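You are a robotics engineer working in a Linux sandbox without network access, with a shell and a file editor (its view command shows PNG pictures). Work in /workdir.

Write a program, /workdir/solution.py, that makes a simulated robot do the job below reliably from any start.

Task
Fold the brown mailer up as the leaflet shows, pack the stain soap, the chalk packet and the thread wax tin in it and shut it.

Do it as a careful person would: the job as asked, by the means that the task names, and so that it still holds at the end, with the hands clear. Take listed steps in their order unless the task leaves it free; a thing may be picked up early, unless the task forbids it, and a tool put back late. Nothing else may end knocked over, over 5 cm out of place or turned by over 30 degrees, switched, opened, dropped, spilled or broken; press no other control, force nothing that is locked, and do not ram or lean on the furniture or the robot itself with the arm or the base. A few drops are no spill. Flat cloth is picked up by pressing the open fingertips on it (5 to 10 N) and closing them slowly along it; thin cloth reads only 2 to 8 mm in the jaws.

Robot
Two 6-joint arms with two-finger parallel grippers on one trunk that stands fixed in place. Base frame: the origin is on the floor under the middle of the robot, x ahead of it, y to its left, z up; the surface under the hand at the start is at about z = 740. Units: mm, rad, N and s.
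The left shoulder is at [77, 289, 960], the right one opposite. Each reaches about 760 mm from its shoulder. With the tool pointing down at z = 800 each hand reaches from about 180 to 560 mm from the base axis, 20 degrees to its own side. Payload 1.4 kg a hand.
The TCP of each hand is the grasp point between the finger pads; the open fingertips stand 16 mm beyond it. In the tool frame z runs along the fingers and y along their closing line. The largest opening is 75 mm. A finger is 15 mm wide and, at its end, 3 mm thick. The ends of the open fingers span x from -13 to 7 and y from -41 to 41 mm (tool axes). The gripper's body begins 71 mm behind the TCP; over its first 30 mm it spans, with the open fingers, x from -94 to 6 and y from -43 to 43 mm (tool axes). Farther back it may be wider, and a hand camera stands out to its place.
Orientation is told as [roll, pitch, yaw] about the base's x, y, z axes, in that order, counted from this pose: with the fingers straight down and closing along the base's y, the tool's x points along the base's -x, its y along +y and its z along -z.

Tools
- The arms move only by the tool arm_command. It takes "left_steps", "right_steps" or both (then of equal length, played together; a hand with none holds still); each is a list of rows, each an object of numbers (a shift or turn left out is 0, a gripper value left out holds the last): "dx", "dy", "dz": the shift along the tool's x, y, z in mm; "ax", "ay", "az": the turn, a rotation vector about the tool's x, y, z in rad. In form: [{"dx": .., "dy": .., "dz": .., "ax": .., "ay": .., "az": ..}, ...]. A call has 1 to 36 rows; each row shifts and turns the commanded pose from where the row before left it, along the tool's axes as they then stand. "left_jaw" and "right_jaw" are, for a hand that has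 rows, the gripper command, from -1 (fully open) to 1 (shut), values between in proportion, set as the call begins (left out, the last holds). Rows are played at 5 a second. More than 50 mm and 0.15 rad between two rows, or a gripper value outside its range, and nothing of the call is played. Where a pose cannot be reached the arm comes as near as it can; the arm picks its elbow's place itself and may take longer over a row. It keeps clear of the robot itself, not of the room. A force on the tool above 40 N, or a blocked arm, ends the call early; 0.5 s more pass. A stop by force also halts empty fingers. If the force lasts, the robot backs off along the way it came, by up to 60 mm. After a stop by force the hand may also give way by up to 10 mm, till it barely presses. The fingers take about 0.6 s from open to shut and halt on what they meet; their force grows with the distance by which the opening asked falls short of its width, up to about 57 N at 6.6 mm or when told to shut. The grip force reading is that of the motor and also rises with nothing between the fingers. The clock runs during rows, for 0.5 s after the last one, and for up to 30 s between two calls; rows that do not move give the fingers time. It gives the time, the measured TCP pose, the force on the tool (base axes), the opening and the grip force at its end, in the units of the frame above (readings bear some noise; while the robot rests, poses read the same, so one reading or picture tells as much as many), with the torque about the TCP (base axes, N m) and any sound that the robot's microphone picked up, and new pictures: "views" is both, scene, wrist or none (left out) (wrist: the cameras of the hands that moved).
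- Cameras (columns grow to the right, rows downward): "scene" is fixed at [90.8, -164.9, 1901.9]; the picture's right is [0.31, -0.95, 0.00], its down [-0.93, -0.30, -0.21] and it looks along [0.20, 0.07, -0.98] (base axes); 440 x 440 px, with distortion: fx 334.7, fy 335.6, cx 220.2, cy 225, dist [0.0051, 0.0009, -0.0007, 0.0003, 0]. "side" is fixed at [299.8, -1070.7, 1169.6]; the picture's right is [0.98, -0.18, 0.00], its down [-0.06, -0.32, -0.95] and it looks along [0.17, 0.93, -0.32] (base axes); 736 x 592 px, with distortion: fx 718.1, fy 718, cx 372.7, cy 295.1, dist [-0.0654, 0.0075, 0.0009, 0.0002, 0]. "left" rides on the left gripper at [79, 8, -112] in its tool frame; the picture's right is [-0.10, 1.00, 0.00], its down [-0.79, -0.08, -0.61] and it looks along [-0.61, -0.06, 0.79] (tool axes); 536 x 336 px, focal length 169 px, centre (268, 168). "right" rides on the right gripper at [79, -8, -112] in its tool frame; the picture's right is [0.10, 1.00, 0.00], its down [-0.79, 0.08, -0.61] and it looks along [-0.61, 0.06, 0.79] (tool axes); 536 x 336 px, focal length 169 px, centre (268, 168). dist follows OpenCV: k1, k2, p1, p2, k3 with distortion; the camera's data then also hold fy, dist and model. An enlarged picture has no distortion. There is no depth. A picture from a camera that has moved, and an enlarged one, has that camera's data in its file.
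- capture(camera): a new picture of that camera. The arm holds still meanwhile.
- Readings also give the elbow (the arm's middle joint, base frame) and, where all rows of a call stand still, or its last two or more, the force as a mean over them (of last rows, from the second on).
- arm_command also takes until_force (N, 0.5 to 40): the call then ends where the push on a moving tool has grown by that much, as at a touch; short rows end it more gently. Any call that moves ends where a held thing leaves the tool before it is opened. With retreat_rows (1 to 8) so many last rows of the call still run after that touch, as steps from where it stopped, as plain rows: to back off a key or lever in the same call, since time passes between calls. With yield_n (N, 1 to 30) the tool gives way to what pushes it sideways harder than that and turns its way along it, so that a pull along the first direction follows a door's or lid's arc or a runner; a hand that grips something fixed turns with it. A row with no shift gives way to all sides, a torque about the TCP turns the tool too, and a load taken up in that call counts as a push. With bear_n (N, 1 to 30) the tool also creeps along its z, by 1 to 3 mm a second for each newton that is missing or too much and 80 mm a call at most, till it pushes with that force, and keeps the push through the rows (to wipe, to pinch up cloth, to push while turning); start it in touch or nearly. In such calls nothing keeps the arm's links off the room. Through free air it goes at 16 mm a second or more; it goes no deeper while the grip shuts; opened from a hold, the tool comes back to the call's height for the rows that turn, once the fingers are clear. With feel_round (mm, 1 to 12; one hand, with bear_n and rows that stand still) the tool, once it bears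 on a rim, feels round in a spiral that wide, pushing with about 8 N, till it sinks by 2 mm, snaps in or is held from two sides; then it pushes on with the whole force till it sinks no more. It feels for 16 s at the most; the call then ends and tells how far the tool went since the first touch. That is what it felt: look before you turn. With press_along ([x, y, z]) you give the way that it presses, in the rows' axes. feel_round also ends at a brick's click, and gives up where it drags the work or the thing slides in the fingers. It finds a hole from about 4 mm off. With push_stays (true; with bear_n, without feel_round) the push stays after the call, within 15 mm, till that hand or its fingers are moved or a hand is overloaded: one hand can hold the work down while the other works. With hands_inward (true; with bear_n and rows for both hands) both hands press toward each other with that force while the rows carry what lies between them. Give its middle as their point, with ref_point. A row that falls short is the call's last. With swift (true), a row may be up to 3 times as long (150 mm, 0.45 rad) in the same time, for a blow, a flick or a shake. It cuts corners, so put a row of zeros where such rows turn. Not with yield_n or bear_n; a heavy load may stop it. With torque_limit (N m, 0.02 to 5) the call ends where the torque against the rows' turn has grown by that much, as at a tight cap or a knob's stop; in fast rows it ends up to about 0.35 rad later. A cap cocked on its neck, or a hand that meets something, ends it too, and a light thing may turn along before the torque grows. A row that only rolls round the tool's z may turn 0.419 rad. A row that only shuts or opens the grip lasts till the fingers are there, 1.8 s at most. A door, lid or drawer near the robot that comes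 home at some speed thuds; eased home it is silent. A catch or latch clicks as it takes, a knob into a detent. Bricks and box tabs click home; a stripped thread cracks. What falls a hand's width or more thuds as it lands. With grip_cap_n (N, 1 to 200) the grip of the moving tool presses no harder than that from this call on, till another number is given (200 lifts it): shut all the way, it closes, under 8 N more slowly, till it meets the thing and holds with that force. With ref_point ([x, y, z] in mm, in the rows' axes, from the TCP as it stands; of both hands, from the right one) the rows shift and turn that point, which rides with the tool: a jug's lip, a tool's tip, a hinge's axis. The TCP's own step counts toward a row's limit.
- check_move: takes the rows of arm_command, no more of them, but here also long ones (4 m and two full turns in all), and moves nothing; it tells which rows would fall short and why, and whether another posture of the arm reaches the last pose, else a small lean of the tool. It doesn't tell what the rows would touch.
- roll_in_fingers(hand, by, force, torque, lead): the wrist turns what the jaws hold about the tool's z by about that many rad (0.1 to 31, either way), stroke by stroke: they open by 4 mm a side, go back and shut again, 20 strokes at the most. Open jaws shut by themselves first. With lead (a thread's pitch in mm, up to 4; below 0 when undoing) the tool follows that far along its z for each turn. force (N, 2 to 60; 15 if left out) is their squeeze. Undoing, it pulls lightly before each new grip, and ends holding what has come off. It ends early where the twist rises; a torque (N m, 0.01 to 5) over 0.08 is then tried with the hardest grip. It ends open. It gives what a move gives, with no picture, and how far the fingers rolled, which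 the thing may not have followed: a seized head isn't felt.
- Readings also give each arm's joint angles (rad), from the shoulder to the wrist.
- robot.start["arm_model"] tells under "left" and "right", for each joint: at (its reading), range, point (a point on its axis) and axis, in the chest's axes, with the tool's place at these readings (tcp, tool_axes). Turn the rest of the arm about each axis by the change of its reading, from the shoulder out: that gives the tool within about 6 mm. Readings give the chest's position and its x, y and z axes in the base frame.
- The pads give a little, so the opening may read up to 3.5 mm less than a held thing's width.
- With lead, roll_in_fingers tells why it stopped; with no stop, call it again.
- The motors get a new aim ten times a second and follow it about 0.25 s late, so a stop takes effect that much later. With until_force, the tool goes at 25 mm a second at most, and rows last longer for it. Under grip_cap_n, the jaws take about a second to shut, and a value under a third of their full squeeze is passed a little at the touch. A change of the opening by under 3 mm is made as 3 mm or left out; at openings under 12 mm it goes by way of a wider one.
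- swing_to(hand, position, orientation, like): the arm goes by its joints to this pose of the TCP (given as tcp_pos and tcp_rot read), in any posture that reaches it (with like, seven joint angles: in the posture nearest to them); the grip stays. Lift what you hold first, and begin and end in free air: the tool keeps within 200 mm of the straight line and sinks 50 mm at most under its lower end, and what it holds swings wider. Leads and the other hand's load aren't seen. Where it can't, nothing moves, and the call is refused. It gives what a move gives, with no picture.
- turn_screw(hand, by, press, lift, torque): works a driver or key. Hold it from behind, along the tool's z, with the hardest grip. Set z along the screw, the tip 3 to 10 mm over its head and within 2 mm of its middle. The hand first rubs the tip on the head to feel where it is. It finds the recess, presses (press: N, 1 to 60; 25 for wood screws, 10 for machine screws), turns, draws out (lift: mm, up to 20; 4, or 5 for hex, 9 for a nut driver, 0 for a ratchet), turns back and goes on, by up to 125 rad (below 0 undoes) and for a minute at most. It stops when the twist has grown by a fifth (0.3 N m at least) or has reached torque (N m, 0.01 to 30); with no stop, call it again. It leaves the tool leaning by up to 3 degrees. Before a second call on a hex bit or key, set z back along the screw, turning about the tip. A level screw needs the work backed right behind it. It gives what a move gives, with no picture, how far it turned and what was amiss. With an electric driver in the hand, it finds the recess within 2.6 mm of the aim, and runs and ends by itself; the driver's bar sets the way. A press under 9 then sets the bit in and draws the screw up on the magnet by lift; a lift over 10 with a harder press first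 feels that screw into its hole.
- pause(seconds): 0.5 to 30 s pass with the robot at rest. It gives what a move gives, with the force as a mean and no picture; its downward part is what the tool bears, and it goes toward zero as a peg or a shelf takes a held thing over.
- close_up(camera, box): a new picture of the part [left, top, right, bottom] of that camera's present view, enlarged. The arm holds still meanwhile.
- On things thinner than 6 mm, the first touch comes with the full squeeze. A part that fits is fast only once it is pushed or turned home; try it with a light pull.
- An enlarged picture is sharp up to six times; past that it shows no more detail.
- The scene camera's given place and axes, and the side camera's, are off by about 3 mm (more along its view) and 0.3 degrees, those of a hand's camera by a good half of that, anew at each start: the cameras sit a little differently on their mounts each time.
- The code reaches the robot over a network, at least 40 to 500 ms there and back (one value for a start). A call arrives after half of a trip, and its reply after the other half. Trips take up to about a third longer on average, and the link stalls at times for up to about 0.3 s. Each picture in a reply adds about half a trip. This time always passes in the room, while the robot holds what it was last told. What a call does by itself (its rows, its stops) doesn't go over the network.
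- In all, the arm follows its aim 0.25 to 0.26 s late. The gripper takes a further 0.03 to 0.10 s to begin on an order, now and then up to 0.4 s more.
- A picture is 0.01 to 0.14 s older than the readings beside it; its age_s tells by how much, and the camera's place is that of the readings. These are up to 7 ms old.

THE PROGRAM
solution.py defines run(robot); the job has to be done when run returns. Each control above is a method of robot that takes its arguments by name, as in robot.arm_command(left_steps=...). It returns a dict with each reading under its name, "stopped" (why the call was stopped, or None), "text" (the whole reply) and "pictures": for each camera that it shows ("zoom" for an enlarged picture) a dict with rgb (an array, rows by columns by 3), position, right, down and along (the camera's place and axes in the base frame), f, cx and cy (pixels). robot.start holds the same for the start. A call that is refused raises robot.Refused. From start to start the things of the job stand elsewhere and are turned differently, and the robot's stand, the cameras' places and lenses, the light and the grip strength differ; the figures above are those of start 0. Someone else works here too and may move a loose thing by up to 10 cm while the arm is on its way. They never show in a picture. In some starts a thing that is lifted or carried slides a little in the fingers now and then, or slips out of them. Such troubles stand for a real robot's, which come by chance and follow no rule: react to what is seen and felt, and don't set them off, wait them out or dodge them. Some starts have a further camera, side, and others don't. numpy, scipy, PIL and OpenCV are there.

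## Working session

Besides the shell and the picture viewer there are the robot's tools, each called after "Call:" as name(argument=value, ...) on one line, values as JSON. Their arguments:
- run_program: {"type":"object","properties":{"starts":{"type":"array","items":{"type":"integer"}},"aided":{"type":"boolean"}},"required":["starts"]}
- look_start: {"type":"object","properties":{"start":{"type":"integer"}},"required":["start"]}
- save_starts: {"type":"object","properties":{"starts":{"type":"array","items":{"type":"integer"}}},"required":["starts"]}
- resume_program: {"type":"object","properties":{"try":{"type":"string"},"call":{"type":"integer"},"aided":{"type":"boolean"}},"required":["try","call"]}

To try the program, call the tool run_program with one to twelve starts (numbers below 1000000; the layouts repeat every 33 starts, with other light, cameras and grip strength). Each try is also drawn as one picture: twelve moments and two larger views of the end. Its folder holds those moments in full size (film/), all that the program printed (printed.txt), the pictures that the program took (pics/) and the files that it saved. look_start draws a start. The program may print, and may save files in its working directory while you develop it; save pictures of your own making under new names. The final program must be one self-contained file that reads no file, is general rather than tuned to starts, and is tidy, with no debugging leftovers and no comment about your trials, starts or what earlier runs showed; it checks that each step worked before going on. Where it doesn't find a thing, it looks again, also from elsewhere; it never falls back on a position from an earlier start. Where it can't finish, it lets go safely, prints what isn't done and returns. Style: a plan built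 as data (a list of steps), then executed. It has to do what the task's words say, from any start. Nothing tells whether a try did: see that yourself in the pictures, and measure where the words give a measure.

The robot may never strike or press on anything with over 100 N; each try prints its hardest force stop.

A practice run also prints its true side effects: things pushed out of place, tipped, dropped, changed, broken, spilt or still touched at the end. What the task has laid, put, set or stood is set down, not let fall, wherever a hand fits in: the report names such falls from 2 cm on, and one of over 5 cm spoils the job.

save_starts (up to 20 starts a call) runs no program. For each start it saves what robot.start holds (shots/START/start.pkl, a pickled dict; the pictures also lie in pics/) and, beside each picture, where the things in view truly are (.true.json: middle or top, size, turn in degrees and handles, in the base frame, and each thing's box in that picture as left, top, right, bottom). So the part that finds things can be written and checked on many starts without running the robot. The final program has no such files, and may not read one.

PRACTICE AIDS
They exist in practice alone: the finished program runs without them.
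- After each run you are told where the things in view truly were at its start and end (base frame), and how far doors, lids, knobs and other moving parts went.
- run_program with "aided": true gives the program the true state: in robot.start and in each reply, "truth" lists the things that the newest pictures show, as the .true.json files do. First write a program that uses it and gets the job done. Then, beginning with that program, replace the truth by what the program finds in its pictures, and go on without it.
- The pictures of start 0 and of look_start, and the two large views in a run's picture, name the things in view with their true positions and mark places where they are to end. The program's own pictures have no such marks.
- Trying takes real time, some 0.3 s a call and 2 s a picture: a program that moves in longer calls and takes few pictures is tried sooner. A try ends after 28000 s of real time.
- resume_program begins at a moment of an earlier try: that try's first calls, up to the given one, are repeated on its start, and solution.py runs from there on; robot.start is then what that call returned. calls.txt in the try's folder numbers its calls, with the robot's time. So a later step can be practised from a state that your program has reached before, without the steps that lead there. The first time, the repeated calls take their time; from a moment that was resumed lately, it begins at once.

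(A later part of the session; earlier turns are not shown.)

```bash
cd /workdir && cat src/50_job.py
```

```text
# ---------------------------------------------------------------- ways to hold the hands

def facing(yaw, lean=0, towards=0):
    """A tool orientation: fingers down and turned by yaw, then leant so that the tips lead towards an azimuth."""
    return turn(turn(Z, towards) @ -Y, lean) @ turn(Z, yaw) @ DOWN


def pointing(lean_x, lean_y, camera):
    """A tool orientation whose tips lead by these angles along x and y, with the hand's camera towards a direction."""
    z = unit((np.tan(np.radians(lean_x)), np.tan(np.radians(lean_y)), -1))
    y = unit(np.cross(z, camera))
    return np.c_[np.cross(y, z), y, z]


def side(hand):
    """The sign of the mailer's x on a hand's side, once the mailer faces the robot."""
    return 1 if hand == "right" else -1


def other(hand):
    return HANDS[hand == "left"]


def leaning(hand, outward, backward, camera=-90):
    """`pointing` as the right hand would, with the camera towards an azimuth; the left hand's is the mirror image."""
    return pointing(side(hand) * outward, backward, turn(Z, camera) @ X * (side(hand), 1, 1))


def from_shoulder(hand, points):
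    return np.asarray(points)[..., :2] - (60, -300 * side(hand))


def natural(hand, point):
    """The pose in which a hand reaches a point most easily."""
    out = from_shoulder(hand, point)
    return Pose(point, facing(azimuth(out), max(20, (np.linalg.norm(out) - 440) / 4.5), azimuth(out)))


def along(value, table):
    """Interpolates the row of a table whose first column has this value."""
    table = np.array(table, float)
    return [np.interp(value, table[:, 0], column) for column in table.T[1:]]


# ---------------------------------------------------------------- where the mailer goes

MIDDLE = vec(0, 55, 0)


def _press_spots():
    polygons = [np.array(p[3], np.float32) for p in PANELS.values()]
    return np.array([(x, y, CARD) for x in range(-225, 226, 15) for y in range(-112, 300, 15)
                     if max(cv2.pointPolygonTest(g, (x, y), True) for g in polygons) > 8
                     and np.linalg.norm(BLANK_RIM[0] - (x, y, CARD), axis=1).min() > 28])


PRESS_SPOTS = _press_spots()


def slide_path(start, goal, turning):
    """Poses of the blank while it turns about its middle and that middle goes straight."""
    a, b = start(MIDDLE), goal(MIDDLE)
    n = int(max(abs(turning) / 4, np.linalg.norm(b - a) / 10)) + 1
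    return [on_table(*(a + (b - a) * t)[:2], start.yaw + turning * t) * Pose(-MIDDLE) for t in np.arange(n + 1) / n]


def crowding(table, poses):
    """A cost that grows as the flat blank comes near other things."""
    rims = np.array([pose(BLANK_RIM[0][::4]) for pose in poses])
    return (np.maximum(0, 40 - table.room(rims).min(1)) ** 2).sum()


def raising_place(table):
    """Where the front and back walls are raised: askew, so that each hand reaches one, and clear of the robot's beam."""
    return min((on_table(415, y, -30) for y in range(-20, 81, 10)), key=lambda place: place.p[1] + crowding(table, [place]))


def working_place(table):
    """Where the mailer stands for the rest of the job: square in front of the robot."""
    return on_table(np.interp(table.low[0], (150, 200, 310, 350), (375, 395, 395, 425)), 0, -90)


def plan_slide(table, start, goal):
    """The blank's best path from start to goal, straight or by way of a place with room to turn."""
    short = wrap(goal.yaw - start.yaw)
    paths = []
    for turning in [short] + [short - 360 * np.sign(short)] * int(abs(short) > 100):
        paths.append(slide_path(start, goal, turning))
        for x, y, share in product(range(0, 81, 40), range(-40, 121, 40), (0, 0.5)):
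            via = on_table(max(350, table.low[0] + 110) + x, y, start.yaw + share * turning) * Pose(-MIDDLE)
            paths.append(slide_path(start, via, share * turning) + slide_path(via, goal, (1 - share) * turning)[1:])
    return min(paths, key=lambda path: crowding(table, path) + 30 * len(path))


# ---------------------------------------------------------------- the job

def sight_pose(hand, x, y, z, yaw, lean, towards):
    """A pose given for the left hand; the right hand's is the mirror image."""
    s = -side(hand)
    return Pose((x, s * y, z), facing(s * yaw, lean, s * towards))


WATCH = (280, 250, 1040, -45, 35, -45)
ASIDE = (180, 520, 970, 30, 5, 30)


class Work:
    """What is known of the scene, and the moves that all steps share. Points are in the mailer's frame."""

    def __init__(self, robot):
        self.body = Body(robot)
        self.arms = self.body.arms
        self.box, self.table = None, None
        self.shape = dict.fromkeys(PANELS, 0)
        self.places, self.laden = {}, set()
        self.curled, self.latched = set(), set()

    def park(self, sight=WATCH, hands=HANDS):
        poses = {h: sight_pose(h, *sight) for h in hands}
        ways = {h: [Waypoint(pose)] for h, pose in poses.items() if np.linalg.norm(self.arms[h].goal.p - pose.p) > 15}
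        if ways:
            self.body.travel(ways, jaws=dict.fromkeys(ways, 75), rest=1)

    def around(self, margin, flat=()):
        """Points that enclose the mailer, also if some of its creases should be flat."""
        points = [corners(name, pose, 0) for shape in (self.shape, {**self.shape, **dict.fromkeys(flat, 0)})
                  for name, pose in panel_poses(self.box, shape).items()]
        return (np.concatenate(points)[:, None] + cuboid((-margin, -margin, 0), (margin, margin, 0))).reshape(-1, 3)

    def look(self, *creases):
        """Find the mailer and measure these creases, and those of its walls and lid that may have given way."""
        watched = [name for name in (("lid",) if self.latched else ("floor", "front", "back", "lid")) if self.shape[name]]
        watched += [name for name in PANELS if "ear" in name and PANELS[name][0] in watched]
        loose = [name for name in PANELS if name in creases or name in watched]
        expected = self.box
        for sight, margin in ((WATCH, 45), (WATCH, 100), (ASIDE, 200)):
            self.park(sight)
            self.views = [self.body.view("scene", self.around(margin, creases))]
            found, share = search_mailer(self.views[0], self.box, self.shape, 44, margin + 90)
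            if share > 0.5:
                moved, self.box = np.linalg.norm(found.p - self.box.p), found
                if moved < margin:
                    break
        else:
            raise Failed("the mailer is not to be seen")
        self.box = fit_mailer(self.views[0], self.box, self.shape, loose)
        if loose:
            self.park()
            self.views += [self.body.view(hand, self.around(25, creases)) for hand in HANDS]
            guesses = [self.box, expected] if apart(self.box, expected) > 3 else [self.box]
            self.box, self.shape = fit_shape(self.views, guesses, self.shape, loose)

    def tip(self, point, r, finger=(0, 0, 0), force=(0, 0, 0)):
        """The waypoint that puts a point of the fingers at a point with a force."""
        pose, force = self.box * Pose(point, r) * Pose(-np.asarray(finger)), self.box.r @ force
        return Waypoint(pose, force, np.cross(pose.r @ finger, force))

    def panel(self, name, angles={}):
        return panel_poses(Pose(), {**self.shape, **angles})[name]

    def against(self, name, spot, angles, r, finger=(0, 0, 0), across=0, inward=0):
        """The waypoint that pushes a spot of a panel's outer face, across the panel and towards its crease."""
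        pose = self.panel(name, angles)
        point = pose(spot)
        point[2] = max(point[2], 0)
        return self.tip(point, r, finger, pose.r @ (across * Z + inward * np.cross(PANELS[name][2], Z)))

    def where(self, hand, finger=(0, 0, 0)):
        return self.box.inverse()(self.arms[hand].pose()(finger))

    def hold(self, hand, point, r, force=20):
        """Press a flat panel on the table with shut fingertips, partly along them to spare the wrist."""
        point = vec(*point, CARD)
        self.body.travel({hand: [self.tip(point - 90 * r[:, 2] + 30 * Z, r)]}, jaws={hand: 0})
        self.body.move({hand: [self.tip(point + 20 * Z, r), self.tip(point + 4 * Z, r),
                               self.tip(point, r, force=force * unit(r[:, 2] * (0.4, 0.4, 0) - Z))]}, step=15)

    def pinch(self, hand, panel, **options):
        self.body.grip(hand, 0, **options)
        if not 0.8 < self.arms[hand].width < 6:
            raise Failed(f"the {panel} is not between the fingers")

    def on_front(self, hand, angle, force=0, back=0):
        """The waypoint at which the fingers stand astride the front wall and press it on the table."""
        r = leaning(hand, -24, 90 - angle, 0)
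        return self.tip(self.panel("front", {"front": angle})((58 * side(hand), -104, 1.5)) - back * r[:, 2], r, force=-force * Z)

    def pinch_front(self, hand, force):
        """Take the front wall between the fingers, set it upright and press the mailer on the table by it."""
        gate = self.on_front(hand, 87).shifted(self.box.r @ (120 * side(hand), -15, 110))
        self.body.travel({hand: [gate, self.on_front(hand, 87, back=70)]}, jaws={hand: 44})
        self.body.follow(hand, [self.on_front(hand, 87, back=back) for back in (40, 15, 0)])
        self.pinch(hand, "front wall")
        self.body.move({hand: [self.on_front(hand, 87, force)]})
        self.shape["front"] = 87

    def withdraw(self, hand, by=90, opening=None):
        """Take the load off, open the fingers if told to, and draw back along them."""
        rest = Waypoint(self.arms[hand].goal)
        if opening:
            self.body.move({hand: [rest]}, step=5)
            self.body.grip(hand, opening, grip_cap_n=200)
        self.body.move({hand: [rest, rest.shifted(12 * Z), rest.shifted(12 * Z - by * rest.pose.r[:, 2])]}, rest=2)

    def let_go(self):
        """After a trouble: set down what is carried, take the load off both hands, free the fingers and draw them back."""
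        for hand in sorted(HANDS, key=lambda h: np.linalg.norm(self.arms[h].push[:3])):
            arm = self.arms[hand]
            if arm.goal.p[2] < TABLE + 200:
                try:
                    if hand in self.laden:
                        self.laden.discard(hand)
                        self.body.move({hand: [Waypoint(Pose((*arm.goal.p[:2], TABLE + GRASP_HEIGHT), arm.goal.r), -3 * Z)]}, 6, rest=2)
                        arm.goal = arm.pose()
                    self.withdraw(hand, 70, min(75, arm.width + 25) if 0.8 < arm.width else None)
                except (Failed, self.body.robot.Refused) as trouble:
                    print(f"The {hand} hand does not draw back freely: {trouble}.")

    def catch(self, hand, edge, inward, r, finger):
        """Set a fingertip on the table outside a flat panel's edge and slide it in; whether it met the edge."""
        edge = vec(*edge, 0)
        for gap in (5, 8, 11):
            start = edge - gap * inward
            self.body.move({hand: [self.tip(start + 25 * Z, r, finger), self.tip(start + 8 * Z, r, finger)]}, step=15)
            self.body.move({hand: [self.tip(start, r, finger), self.tip(start, r, finger, -4 * Z)]}, step=3)
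            landed = self.where(hand, finger)
            goal = landed + inward * ((edge - landed) @ inward)
            self.body.move({hand: [self.tip(landed, r, finger, 1.5 * inward - 4 * Z),
                                   self.tip(goal, r, finger, 3 * inward - 4 * Z),
                                   self.tip(goal, r, finger, 5 * inward - 4 * Z)]}, step=2, rest=1)
            caught = self.where(hand, finger)
            if (edge - landed) @ inward > -1 and (caught - edge) @ inward < 6 and caught[2] - landed[2] < 2:
                return True
            self.body.move({hand: [self.tip(caught - 12 * inward + 3 * Z, r, finger)]})
        return False


# ---- getting ready

SIGHTS = [(330, 200, 900, 0, 10, -30), (360, 120, 830, -70, 10, -60), (300, 90, 850, -120, 25, -90),
          (400, 60, 820, 20, 35, 0), (380, 0, 830, -40, 35, -100), (280, 60, 820, 40, 5, 0),
          (380, 180, 810, -20, 25, -120)]
CLOSE_SIGHTS = [(400, 150, 800, -10, 45, -85), (400, 20, 810, 80, 25, -40), (440, 90, 830, -90, 30, -30),
                (360, 60, 800, -25, 45, -35), WATCH]


def survey(work):
    """Find the blank and the table, and correct the overhead camera's pose by the blank."""
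    work.park(ASIDE)
    whole = work.body.view("scene")
    rough, share = search_mailer(whole, on_table(450, 0, 0), work.shape, 180, 300)
    if share < 0.5:
        raise Failed("the blank is not in the picture")
    view = work.body.view("scene", rough(cuboid((-270, -150, 0), (270, 330, 0))))
    given = view.pose = work.body.lenses["scene"].pose
    fit_to_blank(view, rough, 12)
    seen = given * view.pose.inverse() * rough
    middle = seen(MIDDLE)
    middle = given.p + (middle - given.p) * (TABLE - given.p[2]) / (middle[2] - given.p[2])
    work.box = on_table(*middle[:2], seen.yaw) * Pose(-MIDDLE)
    view.pose = given
    fit_to_blank(view, work.box, 5, (4, 0.005))
    whole.pose = work.body.overhead = view.pose
    work.table = Table(whole, work.box)
    found = {item: find_item(whole, item, work.table.low, work.table.high, tolerance=16) for item in ITEMS}
    work.places = {item: pose for item, pose in found.items() if pose}


def calibrate(work, hand, sights):
    """Learn where a hand truly is from its camera's pictures of the flat blank."""
    arm, before = work.arms[hand], work.box
    known, errors = list(arm.sightings), arm.errors
    for pose in [sight_pose(hand, *sight) for sight in sights]:
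        if arm.slack(pose) < 5:
            continue
        work.body.travel({hand: [Waypoint(pose)]}, rest=2)
        view = work.body.view(hand)
        agree, information = fit_to_blank(view, work.box, 25 if len(arm.sightings) < 3 else 12)
        if agree > 50:
            arm.learn(view.pose, information)
    work.look()
    if apart(work.box, before) > 5:
        arm.sightings, arm.errors = known, errors
        raise Failed("the blank moved while it served as the reference")
    if len(arm.sightings) < 3:
        raise Failed(f"the {hand} hand's camera does not see the blank")


def slide_stroke(work, path):
    """Press on the flat blank with both hands and take it as far along a path as they reach."""
    tracks = np.array([pose(PRESS_SPOTS) for pose in path])
    room = {}
    for h in HANDS:
        out = np.linalg.norm(from_shoulder(h, tracks), axis=-1)
        room[h] = np.minimum.reduce([590 - out, out - 250, tracks[..., 0] - max(work.table.low[0] + 25, 300),
                                     150 - np.linalg.norm(tracks - tracks[0], axis=-1)])
    spans = np.linalg.norm(PRESS_SPOTS[:, None] - PRESS_SPOTS, axis=-1) - 200
    across = tracks[:, :, None, 1] - tracks[:, None, :, 1] - 180
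    margin = np.minimum(np.minimum(room["left"][:, :, None], room["right"][:, None]), np.minimum(spans, across))
    margin = np.minimum.accumulate(margin)
    last = int((margin.max((1, 2)) >= 0).sum()) - 1
    if last < 1:
        raise Failed("the blank is out of reach")
    ways = {h: tracks[:last + 1, i] for h, i in zip(HANDS, np.unravel_index(margin[last].argmax(), spans.shape))}

    def at(hand, point, height=0, force=(0, 0, 0)):
        return Waypoint(natural(hand, point).shifted(height * Z), force)

    work.body.travel({h: [at(h, w[0], 60)] for h, w in ways.items()}, jaws=dict.fromkeys(HANDS, 0))
    work.body.move({h: [at(h, w[0], 10), at(h, w[0], 0, -10 * Z)] for h, w in ways.items()}, step=12)
    work.body.move({h: [at(h, p, 0, 5 * unit(d) - 10 * Z) for p, d in zip(w, np.gradient(w, axis=0))]
                    for h, w in ways.items()}, step=40)
    work.body.move({h: [at(h, w[-1], 0, -8 * Z), at(h, w[-1], 5), at(h, w[-1], 60)] for h, w in ways.items()})
    work.box = path[last]


def slide_blank(work):
    goal = raising_place(work.table)
    for _ in range(12):
        if close_to(work.box, goal, 12, 3.5):
            return
        slide_stroke(work, plan_slide(work.table, work.box, goal))
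        work.look()
    raise Failed("the blank does not slide into place")
```

```bash
cd /workdir && cat src/70_fold.py
```

```text
# ---- folding. A crease keeps about six tenths of the angle that it is bent to, so each is bent well beyond its aim.

def crease_back(work):
    """Hold the back wall down and tip the floor up. On this long lever a fingertip's friction is enough to start it."""
    body, hand, x, finger, first = work.body, "right", 42, vec(0, -28, 0), work.shape["back"]

    def steep(floor):
        return pointing(0, 7 - floor / 4, -X)

    def edge(floor, across, inward, off=0):
        angles = {"floor": floor, "front": min(floor / 3, 5)}
        return work.against("front", (x, -131 - off, 0), angles, steep(floor), finger, across, inward)

    def face(floor, across=0, inward=0, depth=24):
        lean, = along(floor, [(20, 30), (100, 55)])
        bend = np.radians(min(floor + lean - 85, 0))
        spot = (x, depth * np.cos(bend) - 130.5, depth * np.sin(bend))
        return work.against("front", spot, {"floor": floor, "front": min(floor / 3, 6)}, pointing(0, lean, -X), finger, across, inward)

    work.hold("left", (-20, 88), pointing(25, -38, -X), 18)
    body.travel({hand: [face(first, depth=-20).shifted(70 * Z)]}, jaws={hand: 56})
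    if first < 6 and work.catch(hand, (x, -130.5), Y, steep(0), finger):
        body.move({hand: [edge(0, -4, 7), edge(1, 0, 7), edge(4, 0.7, 7), edge(12, 1.4, 6.5), edge(30, 1.6, 6)]}, 8)
        body.move({hand: [edge(30, 0, 1), edge(15, 0, 0, 5), edge(3, 0, 0, 15)]}, 12)
    body.move({hand: [face(first - 2, depth=-20), face(first - 2, -1, depth=0), face(first - 2, -1, 2), face(first + 4, 0.5, 2)]}, 6)
    body.move({hand: [face(a, 1.6, 0.5) for a in spaced(first + 10, 108, 7)]}, 15)
    body.robot.pause(seconds=15)
    body.move({hand: [face(a) for a in range(102, 41, -6)] + [face(42, depth=-30).shifted(20 * Z)]})
    work.shape.update(floor=58, back=58)
    work.withdraw("left")


def crease_front(work):
    """Pinch the front wall in the air and turn it upright, so that the table bends the floor towards it."""
    if work.shape["floor"] + work.shape["front"] < 35:
        crease_back(work)
        work.look()
    body, hand, floor, first = work.body, "right", work.shape["floor"], work.shape["front"]

    def pinch(floor, front, back=0, force=0):
        r = turn(X, 90 - floor - front) @ pointing(32, 0, -X)
        return work.tip(work.panel("front", {"floor": floor, "front": front})((48, -104, 1.5)) - back * r[:, 2], r, force=-force * Z)

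    body.travel({hand: [pinch(floor, first, 80)]}, jaws={hand: 60})
    body.follow(hand, [pinch(floor, first, back) for back in (45, 15, 0)], 15)
    work.pinch(hand, "front wall")
    body.move({hand: [pinch(floor * (1 - t), first + (85 - first) * t, force=7 * t) for t in spaced(0, 1, 0.1)]
               + [pinch(0, 104, force=7)]}, 10)
    body.robot.pause(seconds=5)
    body.move({hand: [pinch(0, 60, force=2)]}, 10)
    work.shape.update(floor=0, front=58)
    work.withdraw(hand, 70, 50)


def fold_front(work):
    """Bend the raised front wall far over."""
    body, hand, finger, first = work.body, "right", vec(0, -20, 0), work.shape["front"]

    def face(angle, across=0, inward=0, off=0):
        r = pointing(-8, np.interp(angle, (45, 85), (40, 25)), -X)
        return work.against("front", (42, -116, -off), {"front": angle}, r, finger, across, inward)

    start = face(first, off=14)
    work.hold("left", (-12, 16), pointing(14, -25, -X), 18)
    body.travel({hand: [start.shifted(-70 * start.pose.r[:, 2])]}, jaws={hand: 40})
    body.move({hand: [start, face(first)] + [face(a, min(4.3, (a - first) / 8), 2) for a in spaced(first + 8, 148, 10)]}, 8)
    body.robot.pause(seconds=15)
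    body.move({hand: [face(a) for a in range(140, 59, -10)]}, 10)
    work.shape["front"] = 83
    for h in (hand, "left"):
        work.withdraw(h)


def fold_back(work):
    """Bend the raised back wall far over, pushing on the lid just above it."""
    body, hand, first, lid = work.body, "left", work.shape["back"], work.shape["lid"]

    def face(back, across=0, inward=0, off=2, height=36):
        r = pointing(*along(back + lid, [(60, 46, -56), (150, 24, -22)]), -X)
        return work.against("lid", (20, 130 + height, -off), {"back": back, "lid": lid + 2 * across}, r, across=across, inward=inward)

    work.hold("right", (218, 0), pointing(0, 40, -Y), 15)
    body.travel({hand: [work.tip((-160, 320, 190), pointing(40, -20, -X)), work.tip((-10, 250, 110), pointing(50, -48, -X))]},
                jaws={hand: 0})
    body.move({hand: [face(first - 10, off=25, height=45), face(first - 5, off=8)]}, 30)
    body.move({hand: [face(a, np.interp(a - first, (0, 40), (0.5, 2.7)), 1) for a in spaced(first, 152, 10)]}, 10)
    body.robot.pause(seconds=15)
    body.move({hand: [face(a) for a in range(145, 69, -10)]
               + [face(70, off=30, height=40), work.tip((-30, 230, 140), pointing(45, -38, -X))]}, 20)
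    work.shape.update(back=83, lid=lid + 3)
    body.travel({hand: [work.tip((-200, 260, 200), pointing(25, -5, -X))]})
    work.withdraw("right")


def place_mailer(work):
    """Take the mailer by its front wall and slide it to where it faces the robot."""
    body, hand, goal = work.body, "left", working_place(work.table)
    if close_to(work.box, goal, 25, 8):
        return
    spot, r = work.panel("front")((-45, -100, 1.5)), pointing(12, 90 - work.shape["front"], -X)
    body.travel({hand: [work.tip((-205, -20, 215), r), work.tip(spot - 90 * r[:, 2], r)]}, jaws={hand: 44})
    body.follow(hand, [work.tip(spot - back * r[:, 2], r) for back in (45, 15, 0)], 15)
    work.pinch(hand, "front wall", rest=5, grip_cap_n=25)
    waypoints = []
    for work.box in slide_path(work.box, goal, wrap(goal.yaw - work.box.yaw)):
        waypoints.append(work.tip(spot, r, force=-2 * Z))
    body.move({hand: waypoints}, 12)
    work.withdraw(hand, 70, 44)
    body.move({hand: [work.tip((-170, -85, 150), r)]})
    work.look()
    if not close_to(work.box, goal, 22, 6):
        raise Failed("the mailer does not face the robot")


# an ear's angle, and the hand's lean and camera for it
EAR_HANDS = {"back": [(-6, -48, -2, -80), (35, -48, 15, -105), (80, -46, 32, -130), (145, -45, 40, -150)],
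             "front": [(-6, -28, 24, -160), (35, -30, 22, -165), (80, -35, 12, -160), (145, -42, 2, -168)]}


def fold_ear(work, hand, wall):
    """Sweep an ear in, pushing low down so that its wall is not tipped."""
    body, s, name = work.body, side(hand), f"{hand} {wall} ear"
    spot = (144 * s, 75.5) if wall == "back" else (147 * s, -75.5)

    def face(angle, across=0, off=6):
        return work.against(name, (*spot, -off), {name: angle}, leaning(hand, *along(angle, EAR_HANDS[wall])), across=across)

    first = work.shape[name]
    start = face(first, off=20)
    body.move({hand: [start.shifted(work.box.r @ (50 * s, 0, 25))]}, 40, jaws={hand: 0})
    body.follow(hand, [start, face(first, off=13), face(first, 0.3)]
                + [face(a, np.interp(a, (40, 110), (1.2, 1.6))) for a in spaced(first + 12, 150, 10.5)])
    end = face(75, off=22)
    body.move({hand: [face(a) for a in range(150, 79, -10)] + [end, end.shifted(-50 * end.pose.r[:, 2])]}, 15)
    work.shape[name] = 82


def fold_ears(work, hand):
    s, holder = side(hand), other(hand)
    work.hold(holder, (-155 * s, -10), leaning(hand, 31, 7, -60))
    for wall, gate in (("back", work.tip((260 * s, -20, 120), leaning(hand, -40, 0))),
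                       ("front", work.tip((200 * s, -90, 120), leaning(hand, -25, 22, -150)))):
        if work.shape[f"{hand} {wall} ear"] < 70:
            work.body.travel({hand: [gate]}, jaws={hand: 0})
            fold_ear(work, hand, wall)
    work.body.travel({hand: [work.tip((260 * s, -20, 140), leaning(hand, -31, 7, -120))]})
    work.withdraw(holder)


def stand_back_wall(work, hand):
    """Stand the back wall upright by pressing one of its ears down. Returns the way out again."""
    body, s, slant, first = work.body, side(hand), leaning(hand, -22, 28, -170), work.shape["back"]

    def ear(back, force=0, above=0):
        return work.tip(work.panel(f"{hand} back ear", {"back": back})((141 * s, 121 + above, 1.5)), slant, force=-force * Z)

    gate = work.tip((190 * s, -20, 130), slant)
    body.travel({hand: [gate, ear(first, above=35)]}, jaws={hand: 0})
    body.follow(hand, [ear(first, above=20), ear(first, above=10)])
    body.move({hand: [ear(first)] + [ear(92, force) for force in range(1, 15)]}, 1.5, rest=1)
    return {hand: [ear(90), ear(90, above=25), gate]}


def open_lid(work):
    """Bend the lid back out of the way."""
    body, first = work.body, work.shape["lid"]

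    def face(lid, force=0, off=3):
        r = pointing(-20, np.interp(lid, (-50, 25), (48, 56)), -Y)
        return work.against("lid", (40, 240, CARD + off), {"lid": lid}, r, across=-force)

    gate, way_out = work.tip((170, -30, 170), pointing(-20, 48, -Y)), stand_back_wall(work, "left")
    work.shape["back"] = 90
    body.travel({"right": [gate, face(first, off=45)]}, jaws={"right": 0})
    body.follow("right", [face(first, off=15)] + [face(a, 1.3) for a in spaced(first - 8, -35, 10)], 15)
    body.move({"right": [face(a, off=8) for a in range(-35, 16, 10)] + [face(20, off=30), gate]}, 20)
    body.move(way_out)
    work.shape.update(back=82, lid=-6)


def curl_flap(work, hand):
    """Lift a side flap by its edge, get the fingertips under it and raise it till it arches over the ears."""
    body, s = work.body, side(hand)
    finger, steep, low = vec(0, -20 * s, 0), leaning(hand, -10, 3), leaning(hand, -38, 5)

    def flap(outer, curl):
        return {f"{hand} outer": outer, f"{hand} top": curl / 2, f"{hand} inner": curl / 2}

    def edge(outer, curl, across, inward, off=0):
        return work.against(f"{hand} inner", (s * (246 + off), -8, 0), flap(outer, curl), steep, finger, across, inward)

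    def face(outer, curl):
        y, *lean = along(outer + curl, [(20, -10, -38, 5), (60, -10, -35.3, 15), (140, 12, -30, 42)])
        return work.against(f"{hand} inner", (234 * s, y, outer / 12 - 12), flap(outer, curl), leaning(hand, *lean), across=1.3)

    body.travel({hand: [work.tip((270 * s, -8, 70), steep, finger)]}, jaws={hand: 40})
    if work.catch(hand, (246 * s, -8), -s * X, steep, finger):
        body.move({hand: [edge(0, 0, -4, 8), edge(0, 0, -1, 8)]})
        body.move({hand: [edge(*row) for row in ((1, 2, 0.5, 7), (3, 6, 1, 7), (6, 12, 1.3, 6.5), (9, 22, 1.5, 6),
                                                 (11, 35, 1.5, 5.5), (12, 50, 1.5, 5))]}, 4)
        body.move({hand: [edge(12, 50, 0, 1.5), edge(7, 36, 0, 0.5, 3), edge(3, 22, 0, 0, 10), edge(0, 15, 0, 0, 25)]}, 10)
    body.move({hand: [work.tip((275 * s, -10, 15), low)]}, 15, jaws={hand: 0})
    body.follow(hand, [work.tip((255 * s, -10, 5), low), work.tip((238 * s, -10, 5), low, force=-s * X)])
    body.follow(hand, [face(*row) for row in ((8, 22), (18, 28), (30, 33), (45, 38), (60, 42), (75, 46), (88, 52))])


# the inner fingertip's place, the opening, the hand's lean and its push while it rolls a flap down
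ROLL = [(64, 117, 68, -28, 1), (54, 104, 68, -25, 2), (48, 90, 66, -23, 3), (47, 74, 64, -20, 4), (53, 59, 56, -16, 4),
        (62, 46, 46, -10, 3), (64, 34, 44, -4, 2), (66, 27, 41, -2, 2)]


def roll_side(work, hand):
    """Curl a side flap over the ears, squeeze it shut low down and press its tabs home with the palm.

    The tabs go home only while the back wall stands between about 85 and 91 degrees. Till one side is latched, the other
    hand therefore takes that wall slowly through this range while the palm presses.
    """
    body, s, arm, helper = work.body, side(hand), work.arms[hand], other(hand)

    def astride(x, z, opening, lean=0, force=0):
        return work.tip((s * x, 15, z), leaning(hand, lean, 43), (0, s * opening / 2, 0), -force * Z)

    def outside(x, z, force=0):
        return work.tip((s * x, 10, z), leaning(hand, -52, 36), (0, -s * 37, 0), -s * force * X)

    def palm(force):
        return work.tip((100 * s, -47, 76), leaning(hand, 0, 43), (6, 0, -87), -force * Z)

    def squeeze():
        body.move({hand: [astride(78, 27, 28)]}, jaws={hand: 28}, rest=2)
        body.move({hand: [astride(94, 23, 9)]}, 6, jaws={hand: 0}, rest=5)
        if not 6 < arm.width < 12:
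            raise Failed(f"the {hand} side wall does not fold shut")
        body.move({hand: [Waypoint(arm.pose(), -4 * Z)]}, 3, rest=1)

    def press(opening):
        body.grip(hand, opening, rest=5)
        body.move({hand: [palm(6), palm(19)]}, 6, rest=8)

    curled = hand in work.curled
    if curled:
        body.move(stand_back_wall(work, helper))
    work.pinch_front(helper, 19)
    if curled:
        body.travel({hand: [outside(250, 110), outside(215, 40)]}, jaws={hand: 75})
        body.follow(hand, [outside(*row) for row in ((190, 36), (168, 42), (148, 48, 1), (128, 54, 2), (109, 57, 3))])
    else:
        curl_flap(work, hand)
        for opening in (24, 48):
            body.move({hand: [astride(64, 117, opening, -28, 1)]}, 10, jaws={hand: opening})
    work.curled.add(hand)
    work.shape.update({f"{hand} outer": 50, f"{hand} top": 30, f"{hand} inner": 65})
    body.clicks = 0
    for row in ROLL[2 * curled:]:
        body.follow(hand, [astride(*row)], jaws={hand: row[2]})
    body.move({helper: [work.on_front(helper, 87, 9)]})
    squeeze()
    work.withdraw(helper, 60, 44)
    for opening in (9.6, 10.2, 9.2, 10.6, 9.8):
        press(opening)
        way_out = None if body.clicks or work.latched else stand_back_wall(work, helper)
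        if not body.clicks:
            body.move({hand: [palm(2)]})
            squeeze()
            press(opening)
        if body.clicks:
            work.latched.add(hand)
            work.shape.update({f"{hand} {name}": 90 for name in ("outer", "top", "inner", "front ear", "back ear")}, front=89, back=89)
            body.move({hand: [palm(21)] * 10})
        body.move({hand: [palm(2)]})
        if way_out:
            body.move(way_out)
        if body.clicks:
            break
    else:
        work.pinch_front(helper, 12)
        for row in ROLL[::-1]:
            body.move({hand: [astride(*row[:4])]}, 10, jaws={hand: row[2]})
        body.move({hand: [astride(150, 130, 68, -28)]}, 10)
        raise Failed(f"the {hand} side wall's tabs have not clicked home")
    work.withdraw(hand, 80, 44)


def hold_lid(work, hand, lid):
    """Pinch the lid across the tuck's crease, set it at an angle and press the mailer on the table by it."""
    body, s, first = work.body, side(hand), work.shape["lid"]

    def at(angle, back=0, force=0):
        pose = work.panel("lid", {"lid": angle})
        r = turn(X, max(angle, 2)) @ leaning(hand, -42, 0, 0)
        return work.tip(pose((s * (45 + back), 240 + back, 1.5)), r, force=-force * Z)

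    away = at(lid, 70).shifted(work.box.r @ (60 * s, -20, 0))
    body.travel({hand: [away, at(first, 68)]}, jaws={hand: 75})
    body.follow(hand, [at(first, back) for back in (55, 25, 0)], 15)
    body.move({hand: [at(lid)]}, 4, jaws={hand: 0})
    work.pinch(hand, "lid")
    body.move({hand: [at(lid, force=8)]})
    return {hand: [at(lid - 5, 68), away]}


def fold_wing(work, hand):
    """Sweep a wing in with shut fingertips, then pinch it against the lid."""
    body, s, name, lid = work.body, side(hand), f"{hand} wing", 6

    def face(angle, opening=0, force=0, off=2):
        r = pointing(-55 * s, np.interp(angle, (0, 60, 130), (6, 4, -2)), Z)
        finger = (0, -np.sign(r[1, 1]) * opening / 2, 0)
        return work.against(name, (136 * s, 202.6, -off), {name: angle, "lid": lid}, r, finger, force)

    first, gate = work.shape[name], work.tip((230 * s, 0, 170), pointing(-45 * s, 5, Z))
    start = face(first, off=22)
    way_out = hold_lid(work, other(hand), lid)
    body.travel({hand: [gate, start.shifted(work.box.r @ (50 * s, 0, 10))]}, jaws={hand: 0})
    body.follow(hand, [start, face(first, off=10), face(first, 0, 1)] + [face(a, 0, 2.5) for a in spaced(first, 75, 15)[1:]])
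    for opening in (20, 40, 58):
        body.move({hand: [face(75, opening, 2.5)]}, jaws={hand: opening})
    for angle, opening in ((90, 56), (105, 50), (120, 42), (135, 35), (150, 27)):
        body.follow(hand, [face(angle, opening, 2.5 * np.sin(np.radians(angle)))], jaws={hand: opening})
    body.move({hand: [face(166, 12, off=0)]}, jaws={hand: 12}, rest=5)
    for angle, opening in ((150, 30), (130, 44), (105, 58)):
        body.move({hand: [face(angle, opening, off=4)]}, jaws={hand: opening})
    end = face(85, 58, off=10)
    body.move({hand: [end, end.shifted(work.box.r @ (70 * s, -10, 20))]})
    work.shape.update({name: 92, "lid": 2})
    body.travel({hand: [gate]})
    body.move({other(hand): [Waypoint(work.arms[other(hand)].goal)]})
    body.grip(other(hand), 60)
    body.move(way_out)


def hold_side(work, hand):
    """Press the mailer on the table by the top of a side wall, clear of the lid's way."""
    s, r = side(hand), leaning(hand, -36, 5)
    top = vec(102 * s, 0, 72)
    work.body.travel({hand: [work.tip((220 * s, -30, 170), r), work.tip(top + (25 * s, 0, 45), r)]}, jaws={hand: 0})
    work.body.follow(hand, [work.tip(top + height * Z, r) for height in (25, 14, 6)])
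    work.body.move({hand: [work.tip(top, r), work.tip(top, r, force=-18 * Z)]}, 5)


def fold_tuck(work, hand):
    """Pinch the tuck from above and turn it to a right angle."""
    body, first = work.body, work.shape["lid"]

    def pinch(lid, tuck, height=30, torque=0):
        pose = work.panel("tuck", {"lid": lid, "tuck": tuck})
        way = work.tip(pose((45 * side(hand), 250 + height, 1.5)), pose.r @ turn(X, -90) @ leaning(hand, -15, 0, 0))
        return Waypoint(way.pose, torque=work.box.r @ X * torque)

    astride = [pinch(first, 30, height).shifted(work.box.r @ (0, 12, 5)) for height in (100, 80, 55, 32)]
    body.travel({hand: [work.tip((200 * side(hand), -10, 250), leaning(hand, -20, 35, -60)), astride[0]]}, jaws={hand: 70})
    body.follow(hand, astride[1:])
    body.move({hand: [pinch(first, 30)]}, jaws={hand: 0})
    work.pinch(hand, "tuck")
    body.move({hand: [pinch(np.interp(t, (30, 100), (first, -20)), t, torque=250) for t in range(40, 101, 10)]})
    body.move({hand: [pinch(np.interp(t, (50, 100), (first, -20)), t) for t in range(100, 49, -10)]})
    body.grip(hand, 40)
    body.move({hand: [pinch(first, 50, 60), pinch(first, 50, 95)]})
    work.shape.update(lid=max(first, -2), tuck=42)


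def shut_lid(work, hand):
    """Bring the lid down by its tuck, steer the tuck inside the front wall with a finger each side of its crease, and press."""
    body, depth = work.body, 39
    hold_side(work, other(hand))
    fold_tuck(work, hand)

    def push(lid, tuck, force=True, depth=depth, off=1, lean=None):
        pose = work.panel("tuck", {"lid": lid, "tuck": tuck})
        across, bend = force * np.interp(tuck, (50, 100), (0, 240)) / depth, np.radians(tuck)
        down = (force * np.interp(lid, (-8, 30), (30, 210)) - across * (depth + 119 * np.cos(bend))) / (119 * np.sin(bend))
        return work.tip(pose((0, 250 + depth, -off)), leaning(hand, -15, lean or 23, 0), (0, 31 * side(hand), 0),
                        pose.r @ (0, max(down, -0.6 * across), across))

    def cage(lid, tuck):
        flap, cover = (work.panel(name, {"lid": lid, "tuck": tuck}) for name in ("tuck", "lid"))
        r = leaning(hand, -12, np.interp(lid, (26, 47, 68), (14, 22, 34)), 0)
        point, normal, closing = flap((0, 250 + depth, 0)), cover.r[:, 2], -side(hand) * r[:, 1]
        opening = (cover((0, 200, 0)) - point) @ normal / (closing @ normal)
        lever = cover.inverse()(point + opening * closing)[1] - 130.6
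        force = 200 / depth * (flap.r[:, 2] - normal * 119 * np.cos(np.radians(tuck)) / lever)
        return work.tip(point, r, (0, side(hand) * opening / 2, 0), force), opening

    def top(lid, opening, lean, force):
        return work.against("lid", (0, 217, 0), {"lid": lid}, leaning(hand, -12, lean, 0), (0, -side(hand) * opening / 2, 0), force)

    lid, tuck = work.shape["lid"], work.shape["tuck"] + 6
    body.move({hand: [push(lid, tuck, False, 80, 16, 38)]}, jaws={hand: 60})
    body.follow(hand, [push(lid, tuck, False, 60, 16, 33), push(lid, tuck, False, off=13, lean=26), push(lid, tuck, False, off=5)]
                + [push(*row) for row in ((2, 50), (5, 62), (9, 74), (14, 84), (20, 92), (26, 99))])
    for row in ((28, 100), (34, 105), (40, 110), (47, 114), (54, 117), (59, 117), (64, 116), (68, 113)):
        waypoint, opening = cage(*row)
        body.follow(hand, [waypoint], jaws={hand: opening})
    for row in ((69, 44, 30, 3.5), (70, 54, 22, 3.5), (71, 66, 20, 4)):
        body.move({hand: [top(*row)]}, jaws={hand: row[1]})
    body.follow(hand, [top(lid, 66, 20, 4.5) for lid in (76, 81, 86, 90)])
    body.move({hand: [top(90, 66, 20, 10)]}, rest=3)
    work.shape.update(lid=90, tuck=90)
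    for h in (hand, other(hand)):
        work.withdraw(h, 70)
```

```bash
cd /workdir && cat src/60_items.py src/80_plan.py src/90_run.py src/25_items.py; cat exp/all.py exp/t1.py; cat build.py lg.sh sm.sh
```

```text
# ---- handling the things

GRASP_HEIGHT = 7


def spot_item(work, item):
    """Where a thing lies; if that is not known, look for it with all cameras, and with the hands moved about."""
    for sight, camera in product((WATCH, ASIDE, (330, 330, 980, 0, 15, 0), (300, 130, 1000, -30, 15, -30)), CAMERAS):
        if not work.places.get(item):
            work.park(sight)
            work.places[item] = find_item(work.body.view(camera), item, work.table.low, work.table.high, tolerance=16)
    if not work.places[item]:
        raise Failed(f"the {item.name} is not to be seen")
    return work.places[item]


def glance(work, hand, item, near):
    """Look for a thing near a pose through a hand's camera."""
    work.places[item] = find_item(work.body.view(hand), item, near.p[:2] - 160, near.p[:2] + 160, tolerance=16)
    return work.places[item]


def neighbours(work, item):
    return [(i, pose) for i, pose in work.places.items() if pose and i != item]


def hand_for(pose):
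    return "left" if pose.p[1] > 0 else "right"


def hover(grasp):
    return Waypoint(grasp.shifted(45 * Z - 55 * grasp.r[:, 2]))


def plan_grasp(work, item, pose, packing):
    """The grasp across a thing's width: at its packing lean, or at any lean and a little askew. None if there is none."""
    if packing and pose.p[0] < 270:
        return None
    hand = hand_for(pose)
    arm, outward = work.arms[hand], azimuth(from_shoulder(hand, pose.p))
    if item.length == item.width:
        choices = [(abs(off) / 3, outward + off, 0) for off in (0, 30, -30, 60, -60)]
    else:
        quarters = (0, 90, 180, 270) if item.length < 60 else (0, 180)
        choices = [(abs(wrap(pose.yaw + quarter - outward)) / 10 + abs(skew), pose.yaw + quarter + skew, skew)
                   for quarter, skew in product(quarters, (0,) if packing else (0, 10, -10, 18, -18))]
    leans = [item.lean] if packing else [item.lean, -15, 0, 10, 20, 30, 41]
    for _, yaw, _, lean in sorted((cost + abs(lean - item.lean) / 8, yaw, skew, lean)
                                  for (cost, yaw, skew), lean in product(choices, leans)):
        grasp = Pose(pose.p + GRASP_HEIGHT * Z, facing(yaw, lean, yaw))
        fingers = grasp([(x, y, 0) for x in (-12, 6) for y in (-44, 44)])
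        if all(gap_to(i, p, fingers).min() > 3 for i, p in neighbours(work, item)) \
                and min(arm.slack(grasp), arm.slack(hover(grasp).pose)) > 8:
            return grasp
    return None


def pick(work, item, packing):
    """Take a thing after a last look through the hand's camera.

    Returns the hand and its pose in the thing's frame, or None if the thing does not lie as it was thought to.
    """
    hand, planned = hand_for(work.places[item]), plan_grasp(work, item, work.places[item], packing)
    work.park(hands=[other(hand)])
    work.body.travel({hand: [hover(planned)]}, jaws={hand: 75}, rest=1)
    pose = glance(work, hand, item, planned)
    grasp = pose and plan_grasp(work, item, pose, packing)
    if not grasp or np.linalg.norm(planned.twist_to(grasp) / np.repeat((25, 0.6), 3)) > 1:
        return None
    work.places[item] = None
    work.body.follow(hand, [Waypoint(grasp.shifted(up * Z - back * grasp.r[:, 2]))
                            for up, back in ((35, 20), (28, 5), (18, 0), (8, 0), (0, 0))])
    work.body.grip(hand, 0, rest=6, grip_cap_n=25)
    work.laden.add(hand)
    check_held(work, hand, item)
    return hand, Pose(GRASP_HEIGHT * Z, turn(Z, 90 - azimuth(grasp.r[:, 1])) @ grasp.r)


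def check_held(work, hand, item):
    if not item.width - 6 < work.arms[hand].width < item.width + 20:
        work.laden.discard(hand)
        raise Failed(f"the {item.name} is not between the fingers")


def carry(work, hand, item, waypoints, step=25):
    for waypoint in waypoints:
        work.body.move({hand: [waypoint]}, step)
        check_held(work, hand, item)


def drag(work, item, swept):
    """Draw a thing that is too far off for a grasp towards the shoulder, with the fingertips on its top."""
    pose = work.places[item]
    hand = hand_for(pose)
    out = vec(*unit(from_shoulder(hand, pose.p)), 0)
    start = pose.p + item.height * Z - 8 * out
    way = pose.p - np.outer(range(0, 121, 20), out)
    for neighbour in [i for i, p in neighbours(work, item) if gap_to(i, p, way).min() < 55]:
        set_aside(work, neighbour, np.r_[swept, way + 25 * np.cross(out, Z), way - 25 * np.cross(out, Z)])
    lean = np.clip((np.linalg.norm(from_shoulder(hand, start)) - 400) / 5, 20, 58)
    r = turn(np.cross(out, Z), lean) @ facing(azimuth(out) - 90 * side(hand))
    work.body.travel({hand: [Waypoint(Pose(start + 30 * Z - 60 * r[:, 2], r))]}, jaws={hand: 0})
    work.body.follow(hand, [Waypoint(Pose(start + h * Z - b * r[:, 2], r)) for h, b in ((20, 20), (12, 5), (6, 0))])
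    work.body.move({hand: [Waypoint(Pose(start, r), -5 * Z), Waypoint(Pose(start - 120 * out, r), -5 * Z - 3 * out)]}, 8)
    work.withdraw(hand, 60)
    work.places[item] = None


def swept_points(work):
    """Points of the table that the mailer will pass over or stand on."""
    first, second = raising_place(work.table), working_place(work.table)
    poses = plan_slide(work.table, work.box, first)[::2] + slide_path(first, second, second.yaw - first.yaw)[::2]
    fingers = [first([(40, -160, 0), (-10, 350, 0)]), second([(-300, -10, 0), (300, -10, 0)])]
    return np.concatenate(fingers + [pose(np.r_[BLANK_RIM[0][::5], PRESS_SPOTS[::4]]) for pose in poses + [first, second]])


def waiting_place(work, item, hand, grip, swept):
    """A free place for a thing, where the hand that holds it can put it down and later take it for packing."""
    spots = np.array([(x, -side(hand) * y, TABLE) for x, y in product(range(290, 620, 15), range(290, 560, 15))])
    gaps = [np.linalg.norm(spots[:, None] - swept, axis=-1).min(1) - 75, work.table.room(spots) - 130,
            work.table.inset(spots) - 50, spots[:, 0] - work.table.low[0] - 85]
    gaps += [np.linalg.norm(spots - pose.p, axis=1) - 105 for _, pose in neighbours(work, item)]
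    merit = np.minimum(np.min(gaps, 0), 15) - np.abs(np.linalg.norm(from_shoulder(hand, spots), axis=1) - 350) / 30 \
        - np.linalg.norm(spots - work.arms[hand].goal.p, axis=1) / 60
    for spot, askew in product(spots[np.argsort(-merit)[:60]], (0, 35, 60)):
        pose = on_table(*spot[:2], azimuth(from_shoulder(hand, spot)) + askew * side(hand))
        if work.arms[hand].slack((pose * grip).shifted((-15, 0, 28))) > 10 and plan_grasp(work, item, pose.shifted(-15 * X), True):
            return pose
    raise Failed(f"there is no free place for the {item.name}")


def set_aside(work, item, swept):
    """See to it that a thing lies clear of the swept points, where it can be taken for packing."""
    gap = 35
    for _ in range(7):
        pose = spot_item(work, item)
        if gap_to(item, pose, swept).min() > gap and plan_grasp(work, item, pose, True):
            return
        if plan_grasp(work, item, pose, False) is None:
            drag(work, item, swept)
        elif taken := pick(work, item, False):
            hand, grip = taken
            place = waiting_place(work, item, hand, grip, swept)
            down, held = Waypoint(place * grip), work.arms[hand].goal
            carry(work, hand, item, [Waypoint(held.shifted(24 * Z - 8 * held.r[:, 2])), down.shifted(28 * Z)])
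            carry(work, hand, item, [down.shifted(6 * Z), Waypoint(down.pose, -3 * Z)], 6)
            work.withdraw(hand, 70, 75)
            work.laden.clear()
            glance(work, hand, item, place)
            gap = 10
    raise Failed(f"the {item.name} does not get to a free place")


def clear_table(work):
    places = {item: spot_item(work, item) for item in ITEMS}
    swept = swept_points(work)
    for item in sorted(ITEMS, key=lambda i: np.linalg.norm(from_shoulder(hand_for(places[i]), places[i].p))):
        set_aside(work, item, swept)
    work.look()


def packed(work, item):
    return (np.abs(work.box.inverse()(spot_item(work, item).p)[:2]) < (85, 50)).all()


def pack(work, item):
    """Set a thing on the mailer's floor; next to a side wall it goes down on its inner edge first."""
    if packed(work, item):
        return
    for _ in range(4):
        set_aside(work, item, work.box(cuboid((-100, -60, 0), (100, 60, 0))))
        if taken := pick(work, item, True):
            break
    else:
        raise Failed(f"the {item.name} is not where a hand can take it")
    hand, grip = taken
    s, held = side(hand), work.arms[hand].goal
    flat = Pose((*item.spot, CARD), turn(Z, 90))
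    down = Waypoint(work.box * hinge(flat.p + np.sign(item.roll) * item.width / 2 * X, Y, item.roll) * flat * grip)
    beside = Waypoint(work.box * Pose((215 * s, -45, 95), flat.r) * grip)
    above = Waypoint(work.box * Pose((item.spot[0], min(item.spot[1], -15), 95), flat.r) * grip)
    carry(work, hand, item, [Waypoint(held.shifted(24 * Z)), beside, above, down.shifted(80 * Z)])
    work.body.follow(hand, [down.shifted(h * Z) for h in (65, 50, 36, 26, 14, 5)])
    check_held(work, hand, item)
    work.body.move({hand: [Waypoint(down.pose, -3 * Z)]}, 3, rest=1)
    work.body.move({hand: [down]})
    work.body.grip(hand, work.arms[hand].width + 11, grip_cap_n=200)
    work.laden.clear()
    work.body.move({hand: [down.shifted(25 * Z), down.shifted(90 * Z)]}, 15)
    work.body.grip(hand, 75)
    glance(work, hand, item, down.pose)
    work.body.move({hand: [above, beside]}, 15)
    work.look()
    if not packed(work, item):
        raise Failed(f"the {item.name} is not in the mailer")


# ---------------------------------------------------------------- the plan
# `angles` are the ranges in which creases must be seen after a step; `ready` sees to the mailer's place before it.

Step = namedtuple("Step", "name action arguments angles ready", defaults=((), {}, None))
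FLAT, RAISED, UPRIGHT, BENT, SQUARE = (-5, 8), (42, 102), (68, 102), (70, 115), (85, 103)

PLAN = [
    Step("find the blank", survey),
    *[Step(f"calibrate the {h} arm", calibrate, (h, SIGHTS)) for h in HANDS],
    Step("clear the table round the blank", clear_table),
    Step("slide the blank within reach", slide_blank),
    *[Step(f"refine the {h} arm's calibration", calibrate, (h, CLOSE_SIGHTS)) for h in HANDS],
    Step("crease the back wall", crease_back, (), {"floor": RAISED, "back": RAISED, "front": (-5, 70)}),
    Step("crease the front wall", crease_front, (), {"floor": FLAT, "front": RAISED}),
    Step("fold the front wall up", fold_front, (), {"front": UPRIGHT}),
    Step("fold the back wall up", fold_back, (), {"back": UPRIGHT, "lid": (-30, 45)}),
    *[Step(f"fold the {h} ears in", fold_ears, (h,), {f"{h} back ear": UPRIGHT, f"{h} front ear": UPRIGHT}, place_mailer)
      for h in ("right", "left")],
    Step("bend the lid out of the way", open_lid, (), {"back": (77, 102), "lid": (-30, 6)}, place_mailer),
    *[Step(f"roll the {h} side wall in", roll_side, (h,), {f"{h} outer": SQUARE, f"{h} top": BENT, f"{h} inner": BENT}, place_mailer)
      for h in ("right", "left")],
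    *[Step(f"pack the {item.name}", pack, (item,), {}, place_mailer) for item in ITEMS],
    *[Step(f"fold the {h} wing", fold_wing, (h,), {f"{h} wing": SQUARE}, place_mailer) for h in ("right", "left")],
    Step("fold the tuck and shut the lid", shut_lid, ("right",), {"lid": SQUARE, "tuck": BENT}, place_mailer),
]


def amiss(work, step):
    """Look at the mailer; the creases that do not stand as the step asks."""
    work.look(*step.angles)
    return [f"the {name} stands at {work.shape[name]:.0f} degrees" for name, (low, high) in step.angles.items()
            if not low <= work.shape[name] <= high]


def attempt(work, step):
    """Carry out one step and check it, beginning it anew after a trouble. Returns whether it was done."""
    for again in range(6):
        try:
            if again and work.table and not amiss(work, step) and step.angles:
                return True
            if step.ready:
                step.ready(work)
            step.action(work, *step.arguments)
            if step.angles and (faults := amiss(work, step)):
                raise Failed(" and ".join(faults))
            return True
        except (Failed, work.body.robot.Refused) as trouble:
            print(f"Trouble at '{step.name}': {trouble}.")
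            work.let_go()
    return False


def run(robot):
    work = Work(robot)
    for index, step in enumerate(PLAN):
        if not attempt(work, step):
            print("Not done:", "; ".join(step.name for step in PLAN[index:]))
            return
    print("The mailer is folded, packed and shut.")


# ---------------------------------------------------------------- the things to pack
# A thing's frame lies under its middle with x along its length. Colours are ranges of the log ratios of red and
# of blue to green. It is set down at `spot` in the mailer's frame, by a hand that leans and rolls clear of the walls.

Item = namedtuple("Item", "name length width height red blue spot lean roll")

SOAP = Item("stain soap", 72, 46, 18, (-0.34, 0.0), (-1.0, -0.33), (-55, 4), 30, 18)
CHALK = Item("chalk packet", 56, 50, 17, (-1.5, -0.2), (0.22, 1.5), (3, -16), 21, 0)
TIN = Item("thread wax tin", 52, 52, 17, (0.55, 2.5), (-0.5, 0.3), (57, 24), 38, -20)
ITEMS = (SOAP, CHALK, TIN)


def gap_to(item, pose, points):
    """How far points lie outside a thing's footprint."""
    d = np.abs(pose.inverse()(points)[..., :2])
    if item.length == item.width:
        return np.linalg.norm(d, axis=-1) - item.width / 2
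    d = d - vec(item.length, item.width) / 2
    return np.linalg.norm(np.maximum(d, 0), axis=-1) + np.minimum(d.max(-1), 0)
def experiment(work,nxt):
    steps(work,nxt)
L=line('face(a, 1.6, 0.5)')
def experiment(work,nxt):
    global TRACE,STOP
    STOP=True
    TRACE=lambda f,l,n: 3 if l==L and n%4<2 else 3 if f in ('crease_front','fold_front','fold_back') else 0
    steps(work,nxt,'fold_back')
#!/usr/bin/env python3
"""build.py EXPERIMENT [CHECKPOINT.pkl]: assemble a development solution.py; build.py final: the program itself"""
import sys,glob,base64,zlib,pickle
src=''.join(open(f).read() for f in sorted(glob.glob('src/[1-9]*.py')))
state=None
if len(sys.argv)>2:
    raw=open(sys.argv[2],'rb').read(); state=base64.b64encode(zlib.compress(raw)).decode()
    print('try',sys.argv[2].split('/')[-2],'call',pickle.loads(raw)[0])
out=src if sys.argv[1]=='final' else src+open('exp/dev.py').read()+f'\nSTATE={state!r}\nSOURCE={src!r}\n'+open(f'exp/{sys.argv[1]}.py').read()
compile(out,'solution.py','exec'); open('solution.py','w').write(out)
#!/bin/bash
# lg.sh [run]: the newest log, shortened
cd /workdir; R=${1:-$(ls -dt runs/*/ | head -1)}; echo $R; sed -E -e 's/\| box/|/' -e 's/tilt 0 //' -e 's/ felt.*w / w /' -e 's/the commanded pose is now the measured one//' -e 's/ [LR][fb]e=(89|9[01])( |\([0-9]*\) )/ /g;s/ [LR][fb]e=(89|9[01]) / /g' -e 's/ [LR](outer|top|inner)=(8[6-9]|9[0-4])(\([0-9]*\))?//g' -e '/stopped in row [0-9]* \(.* hand\): the held thing left the tool; .\]/{/heard/!d}' ${NOITEM:+-e 's/ soap\(.*//'} $R/log.txt | cut -c1-${W:-190} | tail -${N:-100}
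#!/bin/bash
# sm.sh PREFIX : troubles and last state of each try of a run
cd /workdir; for R in runs/${1:-$(ls -t runs | head -1 | cut -c1-3)}_*/; do echo "== $R $(grep -c . $R/log.txt) lines; $(tail -1 $R/printed.txt | cut -c1-60)"; N=999 ./lg.sh $R | grep -E "TROUBLE|GAVE|Error|END|force" | sed -e 's/<run_path>.Failed: //' | cut -c1-170; NOITEM=1 N=400 ./lg.sh $R | grep -E "^\[" | tail -1; done
```

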